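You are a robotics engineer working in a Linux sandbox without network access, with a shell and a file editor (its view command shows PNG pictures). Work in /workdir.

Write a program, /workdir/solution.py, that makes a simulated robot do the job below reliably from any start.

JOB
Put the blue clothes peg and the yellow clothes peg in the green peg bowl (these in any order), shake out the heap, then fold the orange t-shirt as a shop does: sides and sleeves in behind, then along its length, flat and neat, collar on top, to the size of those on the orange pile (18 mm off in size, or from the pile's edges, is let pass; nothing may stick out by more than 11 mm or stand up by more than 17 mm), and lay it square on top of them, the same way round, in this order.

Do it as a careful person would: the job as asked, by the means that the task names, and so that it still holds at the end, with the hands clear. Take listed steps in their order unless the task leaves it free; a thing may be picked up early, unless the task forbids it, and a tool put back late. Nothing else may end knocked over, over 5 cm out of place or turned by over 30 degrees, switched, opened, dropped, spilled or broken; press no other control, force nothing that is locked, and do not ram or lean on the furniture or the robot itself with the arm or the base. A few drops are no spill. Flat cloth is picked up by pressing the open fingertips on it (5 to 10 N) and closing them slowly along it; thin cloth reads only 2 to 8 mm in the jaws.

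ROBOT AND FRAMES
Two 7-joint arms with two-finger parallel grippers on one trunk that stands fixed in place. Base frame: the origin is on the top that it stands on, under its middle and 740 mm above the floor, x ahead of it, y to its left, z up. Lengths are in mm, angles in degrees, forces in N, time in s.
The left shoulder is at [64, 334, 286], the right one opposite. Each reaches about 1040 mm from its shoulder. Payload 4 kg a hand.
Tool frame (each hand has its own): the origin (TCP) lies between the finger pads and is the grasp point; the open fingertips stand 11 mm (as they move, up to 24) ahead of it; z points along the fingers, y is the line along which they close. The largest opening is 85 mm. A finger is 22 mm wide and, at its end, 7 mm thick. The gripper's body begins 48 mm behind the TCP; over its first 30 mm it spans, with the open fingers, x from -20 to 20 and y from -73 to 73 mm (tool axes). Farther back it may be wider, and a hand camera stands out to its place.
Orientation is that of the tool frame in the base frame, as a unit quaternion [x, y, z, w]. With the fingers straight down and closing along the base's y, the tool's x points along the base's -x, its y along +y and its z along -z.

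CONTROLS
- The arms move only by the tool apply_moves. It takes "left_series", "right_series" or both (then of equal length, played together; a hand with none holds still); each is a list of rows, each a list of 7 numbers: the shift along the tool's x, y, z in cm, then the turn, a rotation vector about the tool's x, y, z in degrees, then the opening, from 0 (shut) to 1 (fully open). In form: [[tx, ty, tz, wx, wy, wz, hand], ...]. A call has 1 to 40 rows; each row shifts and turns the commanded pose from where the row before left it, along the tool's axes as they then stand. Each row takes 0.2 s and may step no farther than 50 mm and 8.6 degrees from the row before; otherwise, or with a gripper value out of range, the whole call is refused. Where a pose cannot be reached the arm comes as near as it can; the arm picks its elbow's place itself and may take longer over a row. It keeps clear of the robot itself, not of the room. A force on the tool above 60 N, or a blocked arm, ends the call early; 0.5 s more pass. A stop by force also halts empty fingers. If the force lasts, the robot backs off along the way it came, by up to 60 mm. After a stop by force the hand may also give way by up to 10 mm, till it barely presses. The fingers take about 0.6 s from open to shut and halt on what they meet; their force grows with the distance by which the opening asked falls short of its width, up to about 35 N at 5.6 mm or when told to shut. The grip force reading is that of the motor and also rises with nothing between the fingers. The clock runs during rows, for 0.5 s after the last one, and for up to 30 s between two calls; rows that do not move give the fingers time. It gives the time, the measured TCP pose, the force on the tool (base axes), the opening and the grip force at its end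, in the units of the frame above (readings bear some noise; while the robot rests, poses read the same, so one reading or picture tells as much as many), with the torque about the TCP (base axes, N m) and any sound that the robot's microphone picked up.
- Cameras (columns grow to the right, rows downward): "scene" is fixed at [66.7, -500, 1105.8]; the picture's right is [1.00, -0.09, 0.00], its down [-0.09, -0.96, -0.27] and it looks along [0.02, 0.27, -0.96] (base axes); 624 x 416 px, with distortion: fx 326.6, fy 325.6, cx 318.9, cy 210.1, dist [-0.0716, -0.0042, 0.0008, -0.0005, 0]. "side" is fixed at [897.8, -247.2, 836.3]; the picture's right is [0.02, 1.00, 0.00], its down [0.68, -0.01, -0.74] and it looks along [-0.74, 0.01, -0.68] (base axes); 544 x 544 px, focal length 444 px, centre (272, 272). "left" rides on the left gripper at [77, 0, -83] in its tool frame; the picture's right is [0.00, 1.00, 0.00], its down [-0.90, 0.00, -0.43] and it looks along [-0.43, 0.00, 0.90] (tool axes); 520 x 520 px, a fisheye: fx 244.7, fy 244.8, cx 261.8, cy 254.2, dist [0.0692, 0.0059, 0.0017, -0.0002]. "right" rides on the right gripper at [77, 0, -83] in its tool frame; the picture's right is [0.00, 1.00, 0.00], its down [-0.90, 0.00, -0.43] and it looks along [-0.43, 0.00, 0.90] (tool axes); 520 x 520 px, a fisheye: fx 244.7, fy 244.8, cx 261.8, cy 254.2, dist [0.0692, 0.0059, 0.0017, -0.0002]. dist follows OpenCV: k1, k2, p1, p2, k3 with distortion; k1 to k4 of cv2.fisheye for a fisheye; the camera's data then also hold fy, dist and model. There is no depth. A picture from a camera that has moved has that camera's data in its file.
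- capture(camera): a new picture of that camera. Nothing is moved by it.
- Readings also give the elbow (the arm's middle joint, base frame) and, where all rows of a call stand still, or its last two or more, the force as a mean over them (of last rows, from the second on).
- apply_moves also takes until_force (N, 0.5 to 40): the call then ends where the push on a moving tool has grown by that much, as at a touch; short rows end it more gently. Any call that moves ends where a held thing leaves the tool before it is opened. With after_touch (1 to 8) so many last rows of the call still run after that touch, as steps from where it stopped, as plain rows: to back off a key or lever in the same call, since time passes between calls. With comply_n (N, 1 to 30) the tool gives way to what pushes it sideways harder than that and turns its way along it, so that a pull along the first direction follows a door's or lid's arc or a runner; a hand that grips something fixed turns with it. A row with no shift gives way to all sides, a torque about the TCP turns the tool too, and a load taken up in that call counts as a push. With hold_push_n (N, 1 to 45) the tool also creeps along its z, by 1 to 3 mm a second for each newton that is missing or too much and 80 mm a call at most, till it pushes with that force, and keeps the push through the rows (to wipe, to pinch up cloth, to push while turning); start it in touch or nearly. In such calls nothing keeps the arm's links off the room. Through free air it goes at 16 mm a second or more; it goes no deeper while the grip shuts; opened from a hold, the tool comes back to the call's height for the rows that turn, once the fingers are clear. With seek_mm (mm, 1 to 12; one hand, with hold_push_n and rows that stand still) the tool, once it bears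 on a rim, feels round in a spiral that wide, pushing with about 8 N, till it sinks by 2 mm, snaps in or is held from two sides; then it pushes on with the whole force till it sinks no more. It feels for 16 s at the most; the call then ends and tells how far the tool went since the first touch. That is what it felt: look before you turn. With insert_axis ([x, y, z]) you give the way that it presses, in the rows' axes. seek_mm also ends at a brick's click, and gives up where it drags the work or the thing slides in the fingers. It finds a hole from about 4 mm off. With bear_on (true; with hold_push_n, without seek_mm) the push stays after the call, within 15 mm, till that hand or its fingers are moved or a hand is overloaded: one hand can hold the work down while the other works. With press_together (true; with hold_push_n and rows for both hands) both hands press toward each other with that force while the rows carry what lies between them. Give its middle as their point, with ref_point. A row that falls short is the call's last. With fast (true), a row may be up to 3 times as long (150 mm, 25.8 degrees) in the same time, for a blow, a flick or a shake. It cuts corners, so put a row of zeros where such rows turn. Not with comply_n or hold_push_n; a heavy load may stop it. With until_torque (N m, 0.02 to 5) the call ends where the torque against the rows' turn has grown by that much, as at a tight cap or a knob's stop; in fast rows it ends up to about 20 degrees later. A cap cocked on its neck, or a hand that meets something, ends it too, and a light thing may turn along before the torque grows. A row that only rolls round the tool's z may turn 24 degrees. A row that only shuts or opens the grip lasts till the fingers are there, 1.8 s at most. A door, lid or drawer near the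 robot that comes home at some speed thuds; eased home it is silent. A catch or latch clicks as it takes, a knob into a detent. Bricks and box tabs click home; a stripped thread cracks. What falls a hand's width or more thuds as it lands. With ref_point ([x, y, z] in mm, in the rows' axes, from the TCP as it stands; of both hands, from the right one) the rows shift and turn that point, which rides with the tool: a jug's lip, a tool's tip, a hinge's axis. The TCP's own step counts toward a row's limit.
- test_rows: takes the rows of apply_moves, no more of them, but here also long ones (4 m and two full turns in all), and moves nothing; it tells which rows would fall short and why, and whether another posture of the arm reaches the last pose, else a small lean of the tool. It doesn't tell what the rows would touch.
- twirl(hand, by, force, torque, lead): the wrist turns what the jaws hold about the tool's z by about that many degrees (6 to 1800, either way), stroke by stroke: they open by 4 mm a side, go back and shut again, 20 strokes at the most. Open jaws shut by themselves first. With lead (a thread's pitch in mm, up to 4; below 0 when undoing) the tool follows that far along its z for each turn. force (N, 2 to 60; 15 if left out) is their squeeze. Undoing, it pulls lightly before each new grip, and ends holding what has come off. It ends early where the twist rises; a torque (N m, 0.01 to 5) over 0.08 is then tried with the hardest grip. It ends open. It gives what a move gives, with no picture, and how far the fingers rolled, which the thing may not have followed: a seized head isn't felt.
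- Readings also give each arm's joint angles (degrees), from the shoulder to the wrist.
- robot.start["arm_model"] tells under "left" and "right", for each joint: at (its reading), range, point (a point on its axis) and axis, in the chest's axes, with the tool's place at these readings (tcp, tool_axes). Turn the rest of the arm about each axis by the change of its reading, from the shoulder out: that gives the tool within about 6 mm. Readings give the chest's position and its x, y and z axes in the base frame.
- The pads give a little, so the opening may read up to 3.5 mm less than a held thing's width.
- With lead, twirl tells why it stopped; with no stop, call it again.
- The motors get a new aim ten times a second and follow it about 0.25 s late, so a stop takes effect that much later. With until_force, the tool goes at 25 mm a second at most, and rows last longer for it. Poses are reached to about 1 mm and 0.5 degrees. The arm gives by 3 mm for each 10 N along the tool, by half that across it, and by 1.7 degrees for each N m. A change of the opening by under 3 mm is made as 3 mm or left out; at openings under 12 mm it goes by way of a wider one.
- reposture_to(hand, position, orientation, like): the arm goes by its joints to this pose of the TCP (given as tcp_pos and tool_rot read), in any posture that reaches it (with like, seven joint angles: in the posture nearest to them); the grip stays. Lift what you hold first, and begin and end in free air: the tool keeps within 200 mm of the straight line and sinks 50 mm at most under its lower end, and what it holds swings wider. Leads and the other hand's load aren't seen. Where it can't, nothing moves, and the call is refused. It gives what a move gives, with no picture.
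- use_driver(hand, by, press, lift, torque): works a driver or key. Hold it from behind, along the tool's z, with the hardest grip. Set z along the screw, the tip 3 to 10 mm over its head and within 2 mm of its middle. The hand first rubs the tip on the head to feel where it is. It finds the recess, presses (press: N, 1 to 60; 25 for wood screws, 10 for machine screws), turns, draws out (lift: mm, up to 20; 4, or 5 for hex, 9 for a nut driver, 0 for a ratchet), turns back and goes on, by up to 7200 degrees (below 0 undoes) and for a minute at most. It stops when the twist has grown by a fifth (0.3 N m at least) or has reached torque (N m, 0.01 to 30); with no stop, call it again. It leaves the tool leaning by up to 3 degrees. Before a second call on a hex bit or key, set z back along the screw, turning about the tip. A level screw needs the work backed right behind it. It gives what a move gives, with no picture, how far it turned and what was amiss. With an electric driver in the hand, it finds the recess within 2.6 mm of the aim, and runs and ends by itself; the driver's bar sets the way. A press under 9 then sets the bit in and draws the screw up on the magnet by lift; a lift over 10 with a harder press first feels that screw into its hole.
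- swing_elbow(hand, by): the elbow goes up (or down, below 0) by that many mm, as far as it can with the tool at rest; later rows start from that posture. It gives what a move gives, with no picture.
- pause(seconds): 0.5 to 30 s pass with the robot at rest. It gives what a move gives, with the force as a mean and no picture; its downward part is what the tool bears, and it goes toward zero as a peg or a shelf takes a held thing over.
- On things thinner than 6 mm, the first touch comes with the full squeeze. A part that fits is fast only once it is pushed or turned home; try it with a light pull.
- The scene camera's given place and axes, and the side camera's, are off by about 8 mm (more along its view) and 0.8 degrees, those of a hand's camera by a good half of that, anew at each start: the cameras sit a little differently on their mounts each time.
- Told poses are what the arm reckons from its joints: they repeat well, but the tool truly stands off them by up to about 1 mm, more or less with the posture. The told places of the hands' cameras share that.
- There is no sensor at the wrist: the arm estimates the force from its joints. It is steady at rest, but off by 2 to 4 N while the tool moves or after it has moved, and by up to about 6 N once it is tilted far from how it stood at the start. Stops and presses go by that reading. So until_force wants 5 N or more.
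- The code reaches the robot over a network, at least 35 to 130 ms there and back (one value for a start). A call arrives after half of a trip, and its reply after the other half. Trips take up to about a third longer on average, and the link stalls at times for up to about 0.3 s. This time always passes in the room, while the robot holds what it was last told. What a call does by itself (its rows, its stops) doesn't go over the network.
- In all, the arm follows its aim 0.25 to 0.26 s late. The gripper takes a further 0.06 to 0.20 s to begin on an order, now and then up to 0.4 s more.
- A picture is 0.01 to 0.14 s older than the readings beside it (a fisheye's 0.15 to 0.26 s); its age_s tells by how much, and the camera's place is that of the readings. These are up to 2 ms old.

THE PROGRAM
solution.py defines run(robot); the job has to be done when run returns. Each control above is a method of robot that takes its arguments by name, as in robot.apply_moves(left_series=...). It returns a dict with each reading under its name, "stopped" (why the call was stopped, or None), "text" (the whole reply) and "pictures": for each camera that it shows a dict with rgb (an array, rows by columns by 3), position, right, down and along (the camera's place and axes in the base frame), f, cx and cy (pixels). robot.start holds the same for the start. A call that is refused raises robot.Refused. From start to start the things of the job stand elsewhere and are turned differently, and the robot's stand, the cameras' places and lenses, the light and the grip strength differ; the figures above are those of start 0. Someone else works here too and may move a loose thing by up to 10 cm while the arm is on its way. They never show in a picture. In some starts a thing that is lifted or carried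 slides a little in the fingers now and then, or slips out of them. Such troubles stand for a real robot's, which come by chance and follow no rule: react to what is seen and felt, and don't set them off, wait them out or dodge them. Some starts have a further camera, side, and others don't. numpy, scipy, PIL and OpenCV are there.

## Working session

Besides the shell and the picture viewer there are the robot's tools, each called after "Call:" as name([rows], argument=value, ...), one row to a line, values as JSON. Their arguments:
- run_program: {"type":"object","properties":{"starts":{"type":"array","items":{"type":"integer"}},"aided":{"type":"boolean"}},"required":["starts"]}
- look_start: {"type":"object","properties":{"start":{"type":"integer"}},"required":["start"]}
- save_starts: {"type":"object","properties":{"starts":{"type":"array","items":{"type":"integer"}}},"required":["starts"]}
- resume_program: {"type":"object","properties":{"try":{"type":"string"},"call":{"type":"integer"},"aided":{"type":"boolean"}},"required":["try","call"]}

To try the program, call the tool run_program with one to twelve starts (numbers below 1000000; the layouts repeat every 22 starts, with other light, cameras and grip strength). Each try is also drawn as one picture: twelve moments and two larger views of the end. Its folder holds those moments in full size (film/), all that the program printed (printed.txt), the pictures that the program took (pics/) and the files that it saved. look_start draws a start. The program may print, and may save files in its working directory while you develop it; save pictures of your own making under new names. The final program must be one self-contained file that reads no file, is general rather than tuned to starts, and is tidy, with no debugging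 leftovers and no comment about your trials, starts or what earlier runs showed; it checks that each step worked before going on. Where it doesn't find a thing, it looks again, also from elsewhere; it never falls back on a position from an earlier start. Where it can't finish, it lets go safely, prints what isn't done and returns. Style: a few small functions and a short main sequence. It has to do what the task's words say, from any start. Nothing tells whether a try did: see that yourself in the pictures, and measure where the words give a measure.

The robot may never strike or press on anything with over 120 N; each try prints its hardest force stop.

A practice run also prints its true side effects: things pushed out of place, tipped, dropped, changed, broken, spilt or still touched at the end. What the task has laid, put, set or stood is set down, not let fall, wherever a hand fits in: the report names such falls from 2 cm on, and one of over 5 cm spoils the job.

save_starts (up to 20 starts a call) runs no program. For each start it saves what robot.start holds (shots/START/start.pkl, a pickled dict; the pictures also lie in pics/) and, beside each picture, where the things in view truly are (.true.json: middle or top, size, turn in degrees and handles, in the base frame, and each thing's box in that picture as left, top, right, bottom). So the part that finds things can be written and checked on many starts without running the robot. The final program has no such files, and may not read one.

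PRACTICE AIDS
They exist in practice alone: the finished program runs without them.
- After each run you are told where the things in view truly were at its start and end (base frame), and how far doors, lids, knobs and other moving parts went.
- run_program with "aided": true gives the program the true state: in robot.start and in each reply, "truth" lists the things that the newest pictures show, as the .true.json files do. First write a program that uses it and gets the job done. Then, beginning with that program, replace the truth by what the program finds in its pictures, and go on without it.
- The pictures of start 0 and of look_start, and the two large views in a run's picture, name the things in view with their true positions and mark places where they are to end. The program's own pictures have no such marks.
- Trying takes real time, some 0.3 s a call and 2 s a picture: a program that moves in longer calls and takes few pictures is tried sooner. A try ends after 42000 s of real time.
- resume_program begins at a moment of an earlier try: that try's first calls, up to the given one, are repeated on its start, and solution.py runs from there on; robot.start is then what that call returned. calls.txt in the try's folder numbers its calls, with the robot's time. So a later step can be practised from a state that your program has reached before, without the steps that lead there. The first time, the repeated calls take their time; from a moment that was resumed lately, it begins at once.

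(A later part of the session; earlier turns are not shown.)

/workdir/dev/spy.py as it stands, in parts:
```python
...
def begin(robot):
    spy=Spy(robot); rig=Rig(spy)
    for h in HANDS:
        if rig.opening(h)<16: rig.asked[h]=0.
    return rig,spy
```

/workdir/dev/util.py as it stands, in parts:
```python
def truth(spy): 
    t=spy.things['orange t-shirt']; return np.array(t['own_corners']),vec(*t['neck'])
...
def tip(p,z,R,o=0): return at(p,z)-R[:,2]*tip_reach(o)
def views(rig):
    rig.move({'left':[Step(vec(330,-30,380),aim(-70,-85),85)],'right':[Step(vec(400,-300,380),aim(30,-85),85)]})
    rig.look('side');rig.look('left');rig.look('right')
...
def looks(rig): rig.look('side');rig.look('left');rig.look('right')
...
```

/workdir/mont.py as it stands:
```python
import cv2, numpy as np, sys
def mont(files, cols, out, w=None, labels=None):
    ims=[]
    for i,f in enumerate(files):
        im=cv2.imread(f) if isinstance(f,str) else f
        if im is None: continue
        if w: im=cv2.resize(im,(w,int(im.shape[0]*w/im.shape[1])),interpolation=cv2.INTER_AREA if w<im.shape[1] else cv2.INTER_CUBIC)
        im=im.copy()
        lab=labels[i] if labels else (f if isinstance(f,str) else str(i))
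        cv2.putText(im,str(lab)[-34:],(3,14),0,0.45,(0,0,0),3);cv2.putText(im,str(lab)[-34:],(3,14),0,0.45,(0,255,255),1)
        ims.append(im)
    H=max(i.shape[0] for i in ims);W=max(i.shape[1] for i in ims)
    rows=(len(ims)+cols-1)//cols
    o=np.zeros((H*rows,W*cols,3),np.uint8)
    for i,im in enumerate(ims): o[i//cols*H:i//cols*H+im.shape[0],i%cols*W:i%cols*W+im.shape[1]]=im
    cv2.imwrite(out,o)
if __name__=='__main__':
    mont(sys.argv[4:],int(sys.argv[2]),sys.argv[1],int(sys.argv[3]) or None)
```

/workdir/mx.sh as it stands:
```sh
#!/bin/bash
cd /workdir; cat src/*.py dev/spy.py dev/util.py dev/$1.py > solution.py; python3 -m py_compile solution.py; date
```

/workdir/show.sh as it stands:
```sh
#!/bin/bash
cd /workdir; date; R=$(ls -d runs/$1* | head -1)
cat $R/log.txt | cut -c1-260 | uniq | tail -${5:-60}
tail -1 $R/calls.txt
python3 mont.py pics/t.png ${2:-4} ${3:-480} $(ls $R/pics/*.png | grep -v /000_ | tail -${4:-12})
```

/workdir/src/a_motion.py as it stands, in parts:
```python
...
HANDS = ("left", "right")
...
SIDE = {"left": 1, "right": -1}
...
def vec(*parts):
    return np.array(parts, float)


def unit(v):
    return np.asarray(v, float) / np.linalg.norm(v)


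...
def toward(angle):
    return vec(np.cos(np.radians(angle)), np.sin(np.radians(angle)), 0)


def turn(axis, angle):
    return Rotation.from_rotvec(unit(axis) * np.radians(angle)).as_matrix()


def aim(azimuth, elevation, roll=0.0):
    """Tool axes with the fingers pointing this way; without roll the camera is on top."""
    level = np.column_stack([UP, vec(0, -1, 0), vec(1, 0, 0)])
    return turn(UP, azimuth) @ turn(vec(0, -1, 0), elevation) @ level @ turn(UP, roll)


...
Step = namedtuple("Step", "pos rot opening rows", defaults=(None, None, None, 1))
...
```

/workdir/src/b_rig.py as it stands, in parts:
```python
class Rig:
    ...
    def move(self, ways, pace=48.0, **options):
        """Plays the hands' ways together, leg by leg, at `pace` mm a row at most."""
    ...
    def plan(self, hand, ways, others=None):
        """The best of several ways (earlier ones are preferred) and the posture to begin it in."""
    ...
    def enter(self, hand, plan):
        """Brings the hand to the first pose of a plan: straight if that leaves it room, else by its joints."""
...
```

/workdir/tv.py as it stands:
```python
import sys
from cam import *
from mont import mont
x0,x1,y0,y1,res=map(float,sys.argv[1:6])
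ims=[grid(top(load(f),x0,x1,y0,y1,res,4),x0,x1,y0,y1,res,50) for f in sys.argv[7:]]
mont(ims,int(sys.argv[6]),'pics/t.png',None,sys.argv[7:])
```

View /workdir/pics/t.png

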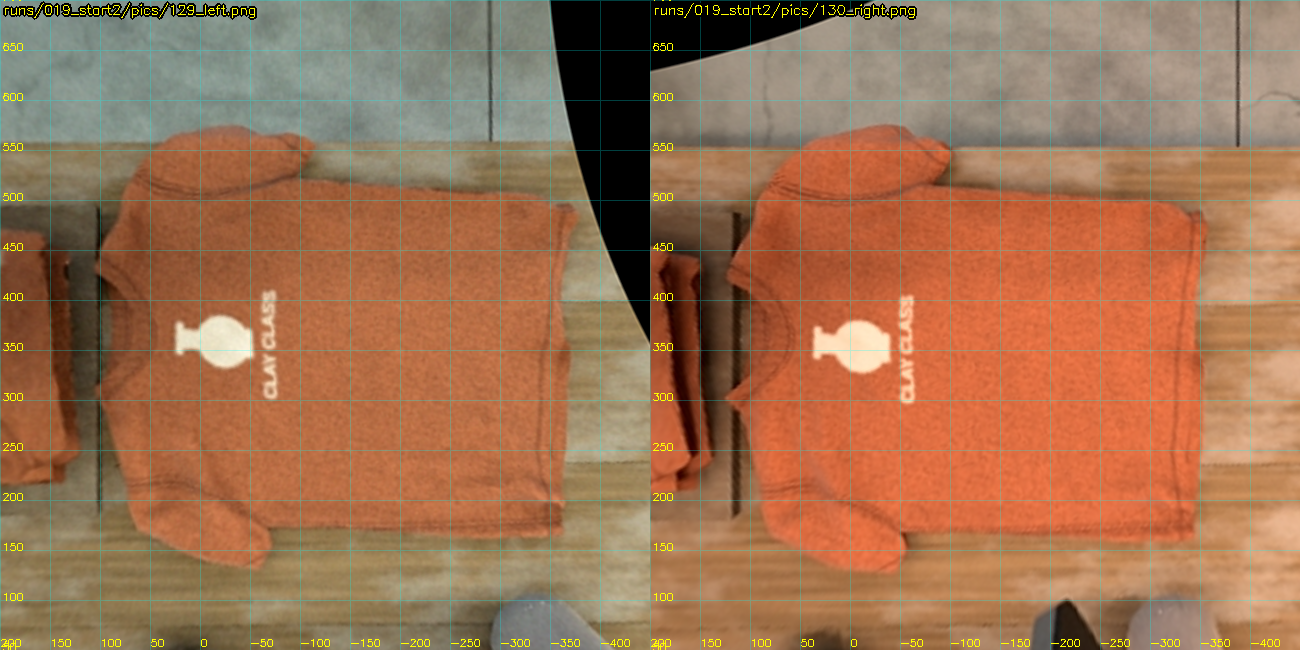

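```bash
cd /workdir && cat >> dev/util.py <<'EOF'
def ppinch(rig,P,Rs,o=36,z=0.5,push=None):
    zz={h:z+11*abs(Rs[h][2,0]) for h in P}
    rig.move({h:[Step(tip(P[h],z+60,Rs[h],o),Rs[h],o),Step(tip(P[h],zz[h]+9,Rs[h],o)),Step(tip(P[h],zz[h],Rs[h],o),rows=2)] for h in P})
    if push: rig.move({h:[Step(rows=1),Step(opening=0)] for h in P},hold_push_n=push)
    else: rig.move({h:[Step(tip(P[h],zz[h]+1,Rs[h],0),opening=0),Step(rows=2)] for h in P})
def over(rig,P,Q,R0,R1,zend=14,flat=0.9,pace=40):
    W={}
    for h in P:
        p,q=vec(*P[h],0),vec(*Q[h],0); r=np.linalg.norm(q-p)/2
        spin=Rotation.from_matrix(R0[h].T@R1[h]).as_rotvec(); W[h]=[]
        for a in (45,90,135,180):
            R=R0[h]@Rotation.from_rotvec(spin*a/180).as_matrix(); c,s=toward(a)[:2]
            W[h].append(Step(tip((p+q)/2+(p-q)/2*c,flat*r*s+zend*a/180,R),R))
    rig.move(W,pace=pace)
    W={}
    for h in P:
        q=vec(*Q[h],0); d=unit(q-vec(*P[h],0))
        W[h]=[Step(tip(q+d*14,zend+4,R1[h]),opening=30,rows=3),Step(tip(q+d*35,zend+15,R1[h]),rows=2),Step(tip(q+d*45,zend+70,R1[h]),rows=2)]
    rig.move(W)
EOF
cat > dev/e11.py <<'EOF'
def run(robot):
    rig,spy=begin(robot)
    Y=vec(0,1,0)
    R0={'left':aim(-90,-90),'right':aim(90,-90)}
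    P={'left':(535,22),'right':(486,-328)}
    ppinch(rig,P,R0)
    over(rig,P,{'left':(398,30),'right':(402,-324)},R0,{h:turn(Y,-12)@R0[h] for h in R0})
    views(rig)
    R0={'left':aim(-90,-90),'right':aim(90,-90)}
    rig.move({h:[Step(tip(p,50,R0[h],40),R0[h],40),Step(tip(p,9,R0[h],40)),Step(tip(p,3,R0[h],40),rows=2),Step(tip(p+(85,40),3,R0[h],40),rows=4),Step(tip(p+(85,40),60,R0[h],40))] for h,p in {'left':vec(330,30),'right':vec(320,-300)}.items()})
    views(rig)
EOF
./mx.sh e11
```

```text
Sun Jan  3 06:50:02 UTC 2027
```

Call:
resume_program(try="019_start2", call=94, aided=true)

```text
start 2: the program ran to its end; ended at 207 s after 13 calls; force stops 0; side effects: pile board was pushed out of place; picture: runs/028_start2/film.png
truly, at the start (base frame, mm): blue clothes peg middle [363.0, 19.0, 20.0], turned 83.0 degrees; green peg bowl middle [260.0, 8.0, 32.0], turned -84.0 degrees; yellow clothes peg middle [423.0, 24.0, 20.0], turned 107.0 degrees; orange t-shirt middle [141.0, -650.0, 35.0], its own corners (two of the hem, then the upper outer ends) [[221.0, -653.0, 2.0], [145.0, -674.0, 2.0], [122.0, -551.0, 1.0], [203.0, -721.0, 3.0]], the middle of its top edge [47.0, -601.0, 2.0], 18% lying open; folded orange t-shirt middle [344.0, -175.0, 43.0], turned 96.0 degrees; folded orange t-shirt middle [340.0, -182.0, 22.0], turned 93.0 degrees; shirt board middle [333.0, -109.0, 6.0], turned 95.0 degrees
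truly, at the end (base frame, mm): blue clothes peg middle [381.0, 414.0, 20.0], turned 78.0 degrees; green peg bowl middle [278.0, 410.0, 32.0], turned -89.0 degrees; yellow clothes peg middle [441.0, 413.0, 20.0], turned 102.0 degrees; orange t-shirt middle [394.0, -79.0, 8.0], its own corners (two of the hem, then the upper outer ends) [[254.0, -319.0, 10.0], [447.0, -329.0, 18.0], [531.0, 37.0, 2.0], [196.0, 44.0, 3.0]], the middle of its top edge [431.0, 97.0, 4.0], 64% lying open; folded orange t-shirt middle [346.0, 221.0, 43.0], turned 91.0 degrees; folded orange t-shirt middle [340.0, 215.0, 22.0], turned 88.0 degrees
```

```bash
cd /workdir && ./show.sh 028 3 500 6
```

```text
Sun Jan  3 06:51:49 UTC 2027
      T [[180,-351,10],[491,-358,8],[569,-25,-48],[171,-3,1]] neck [372,88,2] open 0.88 top 25.0 C[[491,-358],[548,41],[176,58],[167,-351]]
1 [192|7] apply   L[535,22,25] o36.3 F[0,0,3] q[26,53,-13,80,14,49,47] R[488,-328,26] o36.0 F[0,-2,7] q[-17,43,-25,110,32,34,61]
      T [[180,-351,10],[489,-357,15],[575,-24,-47],[171,-3,1]] neck [372,88,2] open 0.89 top 25.0 C[[489,-357],[565,24],[176,58],[167,-351]]
2 [193|22] apply   L[536,21,26] o2.5 F[0,0,5] q[26,53,-13,80,14,49,47] R[486,-327,27] o2.5 F[0,-1,7] q[-17,43,-25,110,32,34,61]
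      T [[182,-350,10],[489,-361,16],[570,-9,-43],[172,-2,1]] neck [382,88,2] open 0.88 top 27.0 C[[530,62],[186,61],[168,-351],[493,-363]]
3 [195|46] apply   L[392,30,37] o2.5 F[1,0,1] q[48,38,0,115,24,22,19] R[396,-324,36] o2.5 F[0,0,2] q[2,31,2,139,45,-1,44]
      T [[182,-350,10],[399,-358,25],[477,27,6],[172,-2,1]] neck [381,90,2] open 0.72 top 35.0 C[[453,96],[185,61],[168,-351],[439,-369]]
4 [197|57] apply   L[348,32,108] o30.1 F[2,1,-1] q[52,26,-1,117,20,31,21] R[352,-322,108] o30.1 F[0,0,1] q[-19,15,-24,141,28,15,60]
      T [[182,-350,10],[386,-358,14],[477,27,3],[172,-2,1]] neck [381,90,2] open 0.72 top 30.0 C[[453,96],[185,61],[168,-351],[439,-369]]
5 [200|58] apply   L[330,-30,380] o85.2 F[1,0,-1] q[47,15,-7,75,0,84,17] R[400,-300,379] o85.2 F[1,-1,0] q[-27,1,-31,92,-2,82,27]
6 [200|59] captu side 
7 [200|60] captu left 
8 [200|60] captu right 
9 [204|75] apply   L[414,71,82] o40.0 F[1,0,1] q[30,35,-9,105,8,41,46] R[404,-259,83] o40.0 F[1,0,0] q[-12,31,-31,121,27,35,51]
      T [[254,-319,10],[447,-329,18],[531,37,2],[196,44,3]] neck [431,97,4] open 0.64 top 33.0 C[[496,-332],[504,112],[196,44],[240,-319]]
10 [207|77] apply   L[332,-30,380] o85.2 F[0,2,0] q[43,16,-12,75,2,85,16] R[400,-299,380] o85.2 F[1,-1,2] q[-25,1,-29,92,-1,82,26]
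11 [207|78] captu side 
12 [207|78] captu left 
13 [207|79] captu right 
107 206.8 s capture
```

View /workdir/pics/t.png

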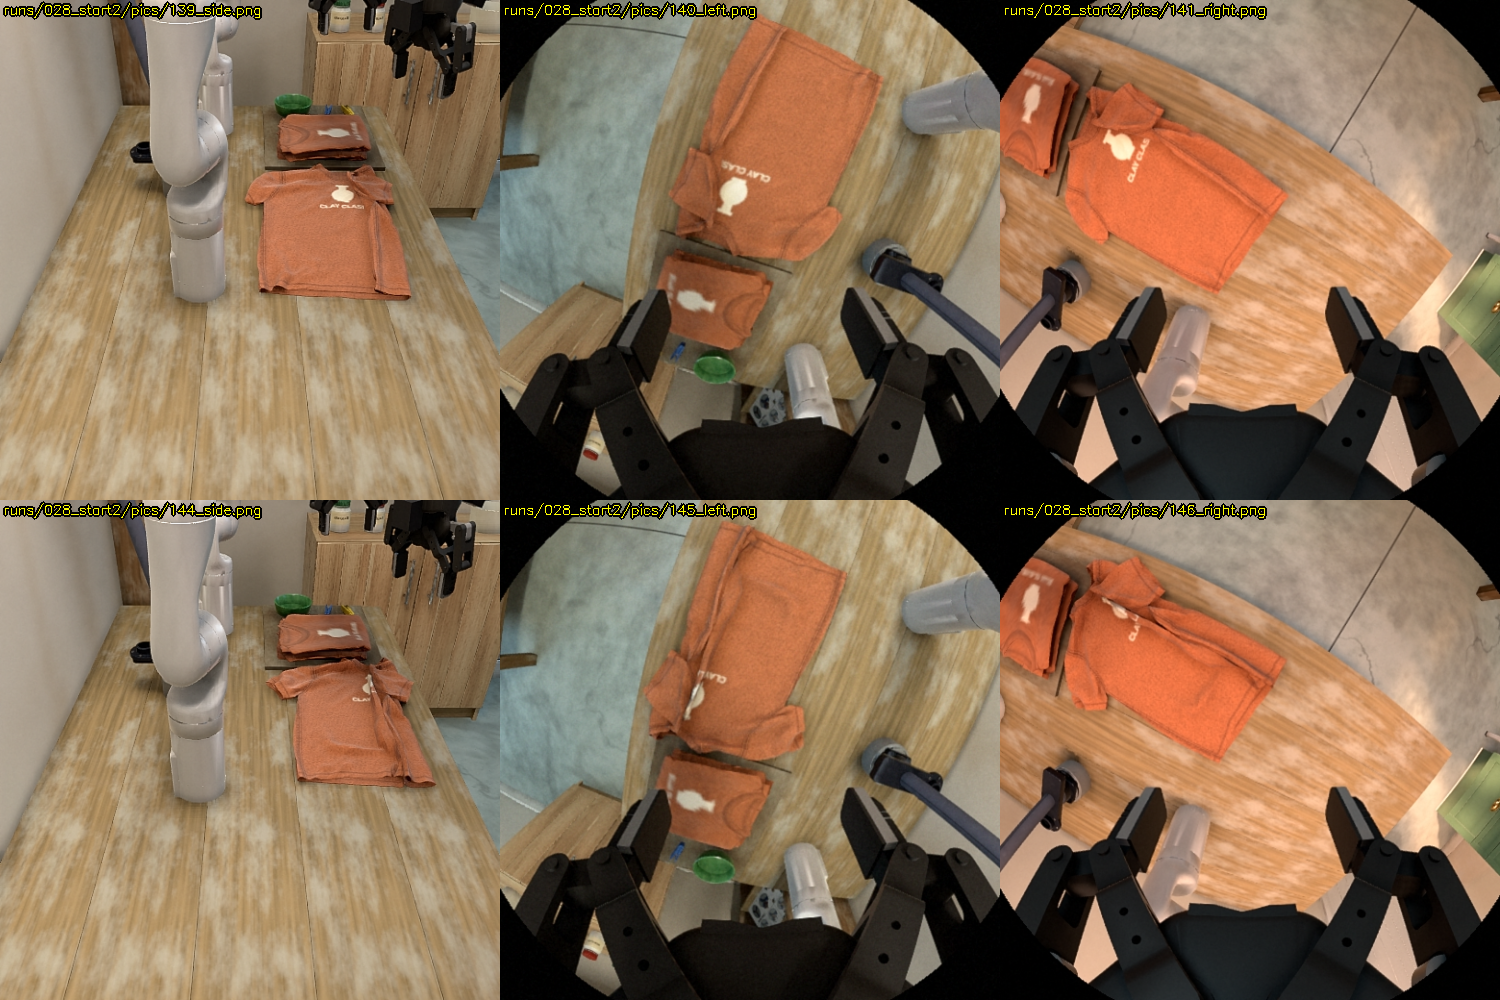

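```bash
cd /workdir && ./py tv.py 50 600 -450 200 1 2 runs/028_start2/pics/14[01]*.png
```

```text
(no output)
```

View /workdir/pics/t.png

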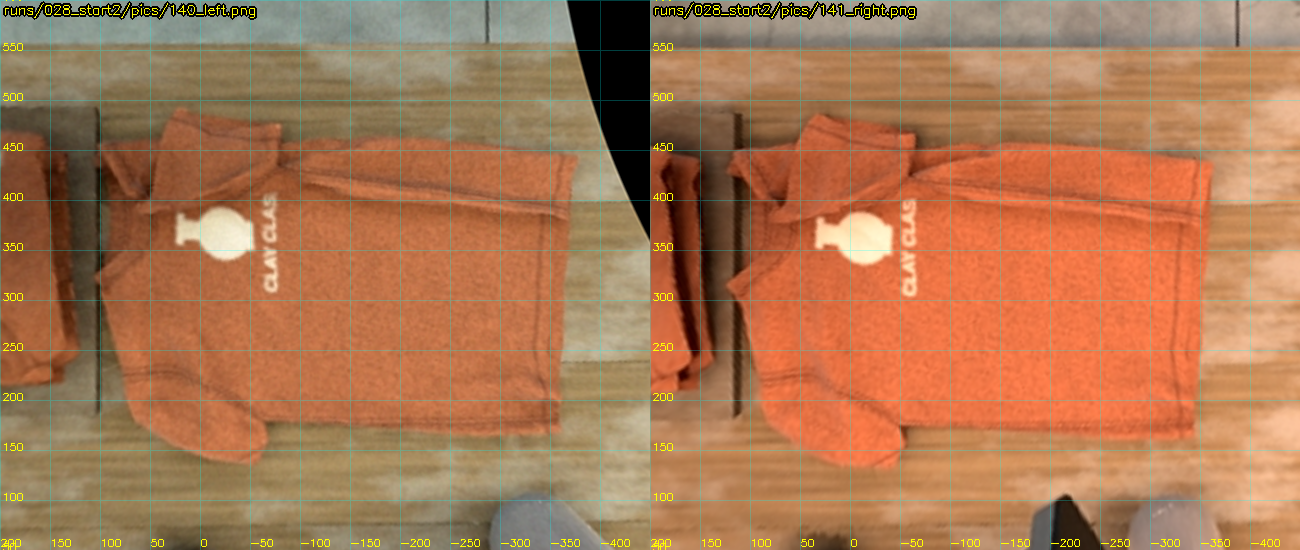

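```bash
cd /workdir && for r in 012 013 015 016 017 018; do ls runs/${r}_start2/pics/*.png | tail -3; done > /tmp/l; python3 mont.py pics/t.png 6 330 $(cat /tmp/l)
```

```text
(no output)
```

View /workdir/pics/t.png

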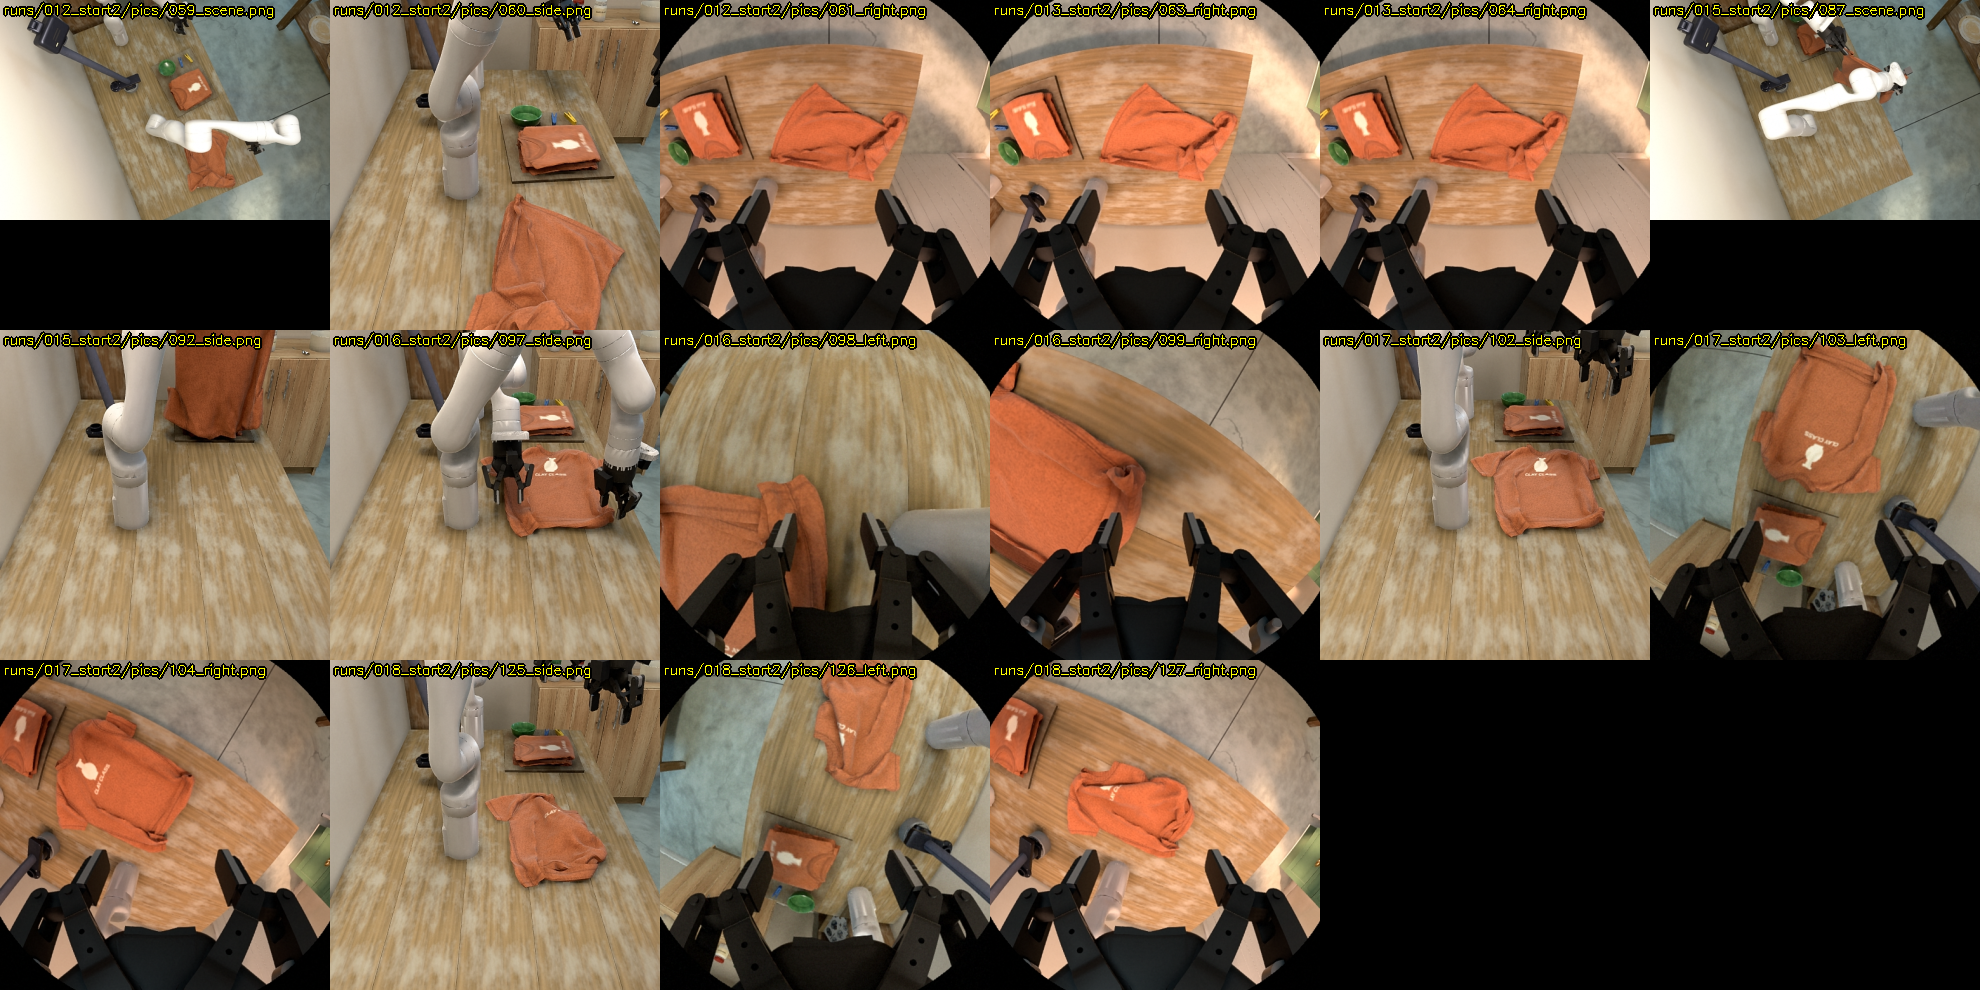

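```bash
cd /workdir && cat > dev/e11.py <<'EOF'
def run(robot):
    rig,spy=begin(robot)
    Y=vec(0,1,0)
    R0={'left':aim(-90,-90),'right':aim(90,-90)}
    P={'left':(472,-25)}
    ppinch(rig,P,R0,o=30)
    over(rig,P,{'left':(315,-20)},R0,R0,zend=20,flat=.7)
    rig.move({h:[Step(tip(p,50,R0[h],10),R0[h],14),Step(tip(p,10,R0[h],10)),Step(tip(p,4,R0[h],10),rows=2),Step(tip(p+d,4,R0[h],10),rows=4),Step(tip(p+d,60,R0[h],10))] for h,(p,d) in {'left':(vec(435,20),(80,-10)),'right':(vec(420,-310),(100,-10))}.items()})
    views(rig)
    c,n=truth(spy)
    R0={'left':aim(-90,-90),'right':turn(Y,15)@aim(0,-90)}
    dx=c[3][:2]-(172,-2)
    P={'left':vec(155,-20)+dx,'right':c[0][:2]+(2,24)}
    ppinch(rig,P,R0)
    over(rig,P,{'left':P['left']+(176,0),'right':P['right']+(84,0)},R0,R0,zend=18)
    views(rig)
EOF
./mx.sh e11
```

```text
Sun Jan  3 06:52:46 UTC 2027
```

Call:
resume_program(try="028_start2", call=102, aided=true)

```text
start 2: the program ran to its end; ended at 225 s after 17 calls; force stops 0; side effects: pile board was pushed out of place; picture: runs/029_start2/film.png
truly, at the start (base frame, mm): blue clothes peg middle [363.0, 19.0, 20.0], turned 83.0 degrees; green peg bowl middle [260.0, 8.0, 32.0], turned -84.0 degrees; yellow clothes peg middle [423.0, 24.0, 20.0], turned 107.0 degrees; orange t-shirt middle [141.0, -650.0, 35.0], its own corners (two of the hem, then the upper outer ends) [[221.0, -653.0, 2.0], [145.0, -674.0, 2.0], [122.0, -551.0, 1.0], [203.0, -721.0, 3.0]], the middle of its top edge [47.0, -601.0, 2.0], 18% lying open; folded orange t-shirt middle [344.0, -175.0, 43.0], turned 96.0 degrees; folded orange t-shirt middle [340.0, -182.0, 22.0], turned 93.0 degrees; shirt board middle [333.0, -109.0, 6.0], turned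 95.0 degrees
truly, at the end (base frame, mm): blue clothes peg middle [381.0, 414.0, 20.0], turned 78.0 degrees; green peg bowl middle [278.0, 410.0, 32.0], turned -89.0 degrees; yellow clothes peg middle [441.0, 413.0, 20.0], turned 102.0 degrees; orange t-shirt middle [402.0, -126.0, 8.0], its own corners (two of the hem, then the upper outer ends) [[344.0, -373.0, 16.0], [466.0, -371.0, 9.0], [397.0, -52.0, 23.0], [332.0, 3.0, 16.0]], the middle of its top edge [435.0, 78.0, 2.0], 57% lying open; folded orange t-shirt middle [346.0, 221.0, 43.0], turned 91.0 degrees; folded orange t-shirt middle [340.0, 215.0, 22.0], turned 88.0 degrees
```

```bash
cd /workdir && ./show.sh 029 3 500 6; ./py tv.py 150 600 -450 200 1 2 $(ls runs/029_start2/pics/*t.png | tail -4)
```

```text
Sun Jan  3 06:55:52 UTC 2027
      T [[182,-350,10],[386,-358,14],[477,27,3],[172,-2,1]] neck [381,90,2] open 0.72 top 30.0 C[[453,96],[185,61],[168,-351],[439,-369]]
1 [203|6] apply   L[473,-25,27] o30.4 F[0,1,8] q[37,50,-6,85,7,46,44]
      T [[182,-350,10],[386,-358,14],[480,25,4],[172,-2,1]] neck [381,90,2] open 0.72 top 28.0 C[[453,96],[185,61],[168,-351],[439,-369]]
2 [204|16] apply   L[470,-26,26] o1.9 F[-2,1,10] q[37,50,-7,85,6,45,44]
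      T [[182,-350,10],[386,-358,14],[488,22,3],[172,-2,1]] neck [381,90,2] open 0.73 top 30.0 C[[453,96],[185,61],[168,-351],[438,-369]]
3 [206|33] apply   L[315,-19,40] o1.9 F[1,1,0] q[51,39,-5,108,6,33,30]
      T [[182,-350,10],[379,-358,11],[335,-23,35],[172,-2,1]] neck [381,90,2] open 0.65 top 53.0 C[[454,96],[185,61],[168,-351],[418,-365]]
4 [208|42] apply   L[270,-18,114] o30.4 F[2,0,-1] q[54,28,-6,110,5,42,26]
      T [[182,-350,10],[379,-358,10],[331,-25,26],[172,-2,1]] neck [381,90,2] open 0.67 top 48.0 C[[454,96],[185,61],[168,-351],[428,-365]]
5 [212|56] apply   L[515,9,84] o14.3 F[2,0,-1] q[31,46,-7,80,6,54,51] R[521,-318,85] o13.6 F[1,-1,1] q[-20,41,-33,101,29,47,63]
      T [[262,-369,10],[466,-370,9],[405,-46,24],[179,4,2]] neck [445,79,2] open 0.72 top 48.0 C[[516,-375],[516,89],[179,4],[249,-371]]
6 [214|61] apply   L[328,-29,380] o85.2 F[1,0,1] q[48,15,-7,76,0,84,16] R[400,-299,381] o84.9 F[0,-1,0] q[-27,1,-31,92,-2,82,27]
      T [[262,-369,10],[466,-370,9],[405,-46,24],[179,4,2]] neck [445,79,2] open 0.72 top 49.0 C[[516,-375],[516,89],[179,4],[249,-371]]
7 [214|61] captu side 
8 [214|62] captu left 
9 [214|62] captu right 
10 [217|68] apply   L[162,-14,25] o36.0 F[2,2,6] q[68,36,-7,123,12,22,5] R[269,-346,27] o36.9 F[0,-1,9] q[-16,35,-16,135,22,27,-20]
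      T [[259,-371,3],[466,-370,9],[405,-46,24],[179,4,1]] neck [445,79,2] open 0.72 top 49.0 C[[516,-375],[516,89],[179,4],[248,-371]]
11 [219|81] apply   L[163,-15,26] o1.6 F[4,0,5] q[68,36,-7,123,12,22,5] R[271,-346,28] o6.5 F[0,-1,12] q[-16,35,-17,135,21,28,-20]
      T [[259,-357,4],[466,-371,9],[396,-51,23],[165,3,1]] neck [435,78,2] open 0.7 top 46.0 C[[516,-375],[504,89],[162,6],[248,-358]]
12 [221|95] apply   L[338,-14,38] o1.6 F[0,1,2] q[43,40,-11,106,12,35,29] R[354,-345,39] o2.8 F[0,0,2] q[-17,38,-20,120,19,41,-17]
      T [[340,-358,15],[466,-371,9],[397,-52,23],[333,4,17]] neck [435,78,2] open 0.56 top 46.0 C[[516,-375],[504,89],[249,35],[329,-373]]
13 [223|105] apply   L[382,-14,113] o30.4 F[1,1,0] q[37,36,-14,97,10,49,34] R[400,-345,112] o29.4 F[0,0,0] q[-18,33,-23,108,14,57,-12]
      T [[344,-373,16],[466,-371,9],[397,-52,23],[332,3,16]] neck [435,78,2] open 0.57 top 46.0 C[[516,-375],[504,89],[248,35],[329,-374]]
14 [225|107] apply   L[330,-31,381] o85.2 F[1,1,0] q[42,16,-14,75,2,85,15] R[401,-300,379] o85.2 F[-1,-2,0] q[-28,2,-32,92,-1,82,26]
15 [225|107] captu side 
16 [225|108] captu left 
17 [225|108] captu right 
119 225.2 s capture
```

View /workdir/pics/t.png

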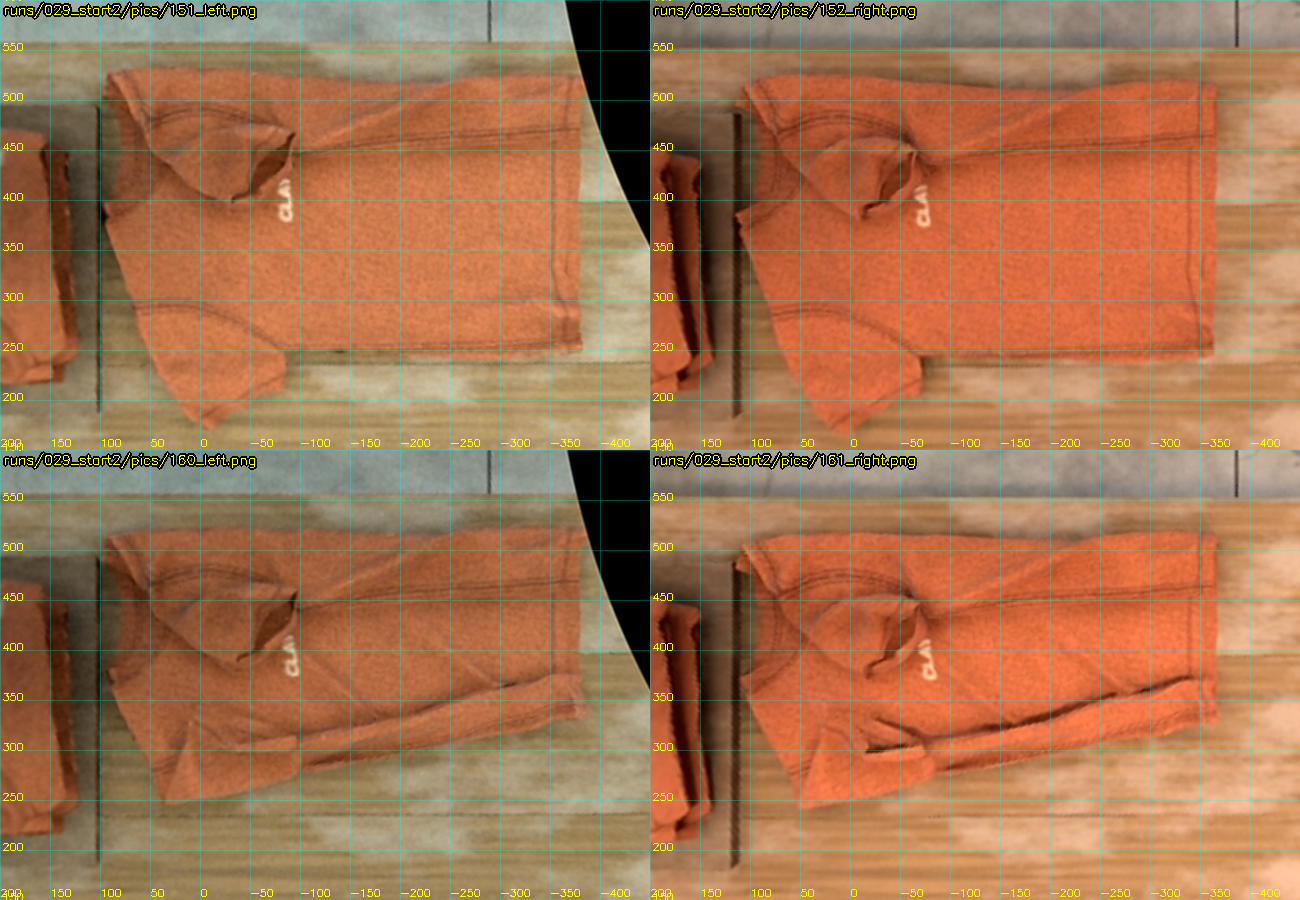

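```bash
cd /workdir && cat >> dev/util.py <<'EOF'
def bar(c,z,az,half,tilt=0,o=0,rows=1):
    return (c,z,az,half,tilt,o,rows)
def barway(bars,side,roll):
    out=[]
    for c,z,az,half,tilt,o,rows in bars:
        R=turn(toward(az+90),tilt)@aim(az+90,-90,roll)
        out.append(Step(tip(vec(*c,0)+side*half*toward(az+90),z,R,o),R,o,rows))
    return out
def both(rig,bars):
    best=None
    for s in (1,-1):
        ch={h:[barway(bars,s*SIDE[h],r) for r in (0,180)] for h in HANDS}
        a=rig.plan('left',ch['left']); b=rig.plan('right',ch['right'],a.track)
        if best is None or min(a.room,b.room)>best[0]: best=(min(a.room,b.room),{'left':a,'right':b})
    for h,p in best[1].items(): rig.enter(h,p)
    return {h:p.way for h,p in best[1].items()}
EOF
cat > dev/e11.py <<'EOF'
def run(robot):
    rig,spy=begin(robot)
    Y=vec(0,1,0)
    R0={'left':aim(-90,-90),'right':turn(Y,6)@aim(90,-90)}
    P={'left':vec(205,-22),'right':vec(262,-343)}
    ppinch(rig,P,R0)
    over(rig,P,{'left':(400,-22),'right':(345,-343)},R0,{h:turn(Y,15)@R0[h] for h in R0},zend=18)
    views(rig)
    az=90;H=85;c=410
    B=[bar((c,-343),70,az,H,0,40),bar((c,-343),12,az,H,0,40),bar((c,-343),1,az,H,0,40,2),bar((c,-343),2,az,H)]
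    for a in (30,60,90,120,150,180):
        B.append(bar((c,-145-198*toward(a)[0]),170*toward(a)[1]+30*a/180,az,H,20*a/180))
    B+=[bar((c,67),34,az,H,20,30,3),bar((c,88),50,az,H,20,30,2),bar((c,95),120,az,H,20,30,2)]
    rig.move({'right':[Step(vec(450,-450,300))]})
    w=both(rig,B)
    rig.move({h:w[h][1:3] for h in w})
    rig.move({h:w[h][3:4]+[Step(rows=2)] for h in w})
    rig.move({h:w[h][4:10] for h in w},pace=40)
    looks(rig)
    rig.move({h:w[h][10:] for h in w})
    rig.move({'left':[Step(vec(330,200,330))],'right':[Step(vec(500,0,330))]})
    looks(rig)
EOF
./mx.sh e11
```

```text
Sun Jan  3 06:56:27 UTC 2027
```

Call:
resume_program(try="029_start2", call=111, aided=true)

```text
start 2: the program ran to its end; ended at 249 s after 22 calls; force stops 0; side effects: pile board was pushed out of place; picture: runs/030_start2/film.png
truly, at the start (base frame, mm): blue clothes peg middle [363.0, 19.0, 20.0], turned 83.0 degrees; green peg bowl middle [260.0, 8.0, 32.0], turned -84.0 degrees; yellow clothes peg middle [423.0, 24.0, 20.0], turned 107.0 degrees; orange t-shirt middle [141.0, -650.0, 35.0], its own corners (two of the hem, then the upper outer ends) [[221.0, -653.0, 2.0], [145.0, -674.0, 2.0], [122.0, -551.0, 1.0], [203.0, -721.0, 3.0]], the middle of its top edge [47.0, -601.0, 2.0], 18% lying open; folded orange t-shirt middle [344.0, -175.0, 43.0], turned 96.0 degrees; folded orange t-shirt middle [340.0, -182.0, 22.0], turned 93.0 degrees; shirt board middle [333.0, -109.0, 6.0], turned 95.0 degrees
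truly, at the end (base frame, mm): blue clothes peg middle [381.0, 414.0, 20.0], turned 78.0 degrees; green peg bowl middle [278.0, 410.0, 32.0], turned -89.0 degrees; yellow clothes peg middle [441.0, 413.0, 20.0], turned 102.0 degrees; orange t-shirt middle [411.0, -25.0, 14.0], its own corners (two of the hem, then the upper outer ends) [[362.0, 67.0, 47.0], [443.0, 72.0, 38.0], [420.0, -57.0, 25.0], [382.0, -2.0, 19.0]], the middle of its top edge [434.0, 72.0, 2.0], 25% lying open; folded orange t-shirt middle [346.0, 221.0, 43.0], turned 91.0 degrees; folded orange t-shirt middle [340.0, 215.0, 22.0], turned 88.0 degrees; shirt board middle [341.0, 289.0, 6.0], turned 90.0 degrees
```

```bash
cd /workdir && ./show.sh 030 3 500 9
```

```text
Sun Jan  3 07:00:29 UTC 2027
      T [[262,-369,10],[466,-370,9],[405,-46,24],[179,4,2]] neck [445,79,2] open 0.72 top 49.0 C[[516,-375],[516,89],[179,4],[249,-371]]
1 [218|10] apply   L[205,-23,26] o36.3 F[2,1,8] q[62,37,-7,119,10,24,12] R[266,-344,26] o36.3 F[2,0,11] q[-12,31,-12,145,34,12,59]
      T [[261,-369,16],[466,-370,9],[405,-46,24],[179,5,1]] neck [445,79,2] open 0.72 top 48.0 C[[516,-375],[516,89],[179,5],[249,-370]]
2 [220|26] apply   L[206,-23,27] o3.7 F[3,0,8] q[62,37,-7,119,11,24,12] R[265,-343,27] o3.1 F[5,-1,16] q[-17,32,-18,145,47,14,45]
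      T [[264,-362,23],[450,-374,9],[397,-50,22],[184,-4,4]] neck [438,78,2] open 0.69 top 45.0 C[[500,-381],[508,88],[197,24],[259,-365]]
3 [222|45] apply   L[405,-21,38] o3.1 F[0,0,2] q[30,52,-17,82,4,59,45] R[352,-344,36] o3.1 F[0,-2,2] q[-25,46,-34,114,28,53,63]
      T [[350,-363,32],[450,-374,9],[402,-49,14],[377,-3,22]] neck [438,78,2] open 0.51 top 48.0 C[[500,-381],[508,88],[316,68],[309,-371]]
4 [224|57] apply   L[451,-22,111] o30.1 F[-1,0,-1] q[28,50,-17,70,4,74,48] R[399,-343,111] o30.1 F[1,-2,0] q[-26,41,-38,102,22,68,68]
      T [[368,-365,16],[450,-374,9],[420,-51,26],[386,0,35]] neck [438,78,2] open 0.51 top 44.0 C[[500,-381],[508,88],[320,72],[307,-370]]
5 [227|60] apply   L[330,-30,379] o85.2 F[-1,0,0] q[41,16,-15,76,3,84,15] R[400,-300,380] o85.2 F[1,0,0] q[-32,2,-35,92,-2,82,27]
6 [227|61] captu side 
7 [227|61] captu left 
8 [227|62] captu right 
9 [229|63] apply   R[450,-450,301] o85.2 F[1,0,1] q[-43,15,-30,93,4,71,44]
   plan left room 0.78 way [0] of 2 cpu 0.14
   plan right room 0.95 way [1] of 2 cpu 0.17
   plan left room -99.00 way [0] of 2 cpu 0.01
   plan right room 0.60 way [0] of 2 cpu 0.12
10 [234|66] apply   L[327,-342,94] o40.0 F[0,1,0] q[66,77,-28,11,28,93,109]
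11 [236|68] apply   R[495,-344,92] o39.7 F[0,-1,2] q[-12,34,-14,106,12,42,-9]
12 [237|74] apply   L[324,-343,27] o40.0 F[0,0,4] q[65,80,-28,17,28,85,107] R[496,-343,27] o40.0 F[-1,-1,8] q[-9,41,-11,108,14,32,-11]
      T [[375,-365,11],[450,-373,9],[420,-51,26],[386,0,35]] neck [438,78,2] open 0.51 top 44.0 C[[504,-381],[508,88],[320,72],[306,-371]]
13 [239|89] apply   L[326,-344,29] o3.7 F[0,2,7] q[65,79,-28,19,28,84,107] R[497,-344,28] o2.8 F[-1,-1,12] q[-9,41,-11,108,14,32,-11]
      T [[356,-368,11],[462,-371,13],[418,-60,26],[383,-10,36]] neck [434,72,2] open 0.5 top 45.0 C[[503,-364],[504,82],[317,62],[314,-367]]
14 [244|134] apply   L[324,62,50] o3.1 F[0,1,1] q[7,37,-33,131,26,6,122] R[492,62,50] o2.5 F[0,-2,1] q[46,64,-7,52,19,81,-56]
      T [[364,40,47],[449,42,41],[420,-56,25],[382,-1,19]] neck [434,72,2] open 0.24 top 57.0 C[[513,-120],[504,82],[307,59],[314,-126]]
15 [244|135] captu side 
16 [244|136] captu left 
17 [244|138] captu right 
18 [247|153] apply   L[325,104,142] o30.4 F[0,2,-1] q[-21,28,-60,128,17,26,132] R[494,104,141] o30.1 F[0,-2,0] q[50,65,-6,32,18,100,-53]
      T [[362,67,47],[443,72,38],[420,-57,25],[382,-2,19]] neck [434,72,2] open 0.25 top 53.0 C[[513,-121],[504,82],[312,69],[314,-127]]
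19 [249|154] apply   L[329,201,329] o30.4 F[-1,1,0] q[-78,24,-108,109,5,69,149] R[500,-2,331] o30.1 F[2,0,2] q[42,47,-8,35,21,112,-43]
20 [249|155] captu side 
21 [249|155] captu left 
22 [249|156] captu right 
133 248.7 s capture
```

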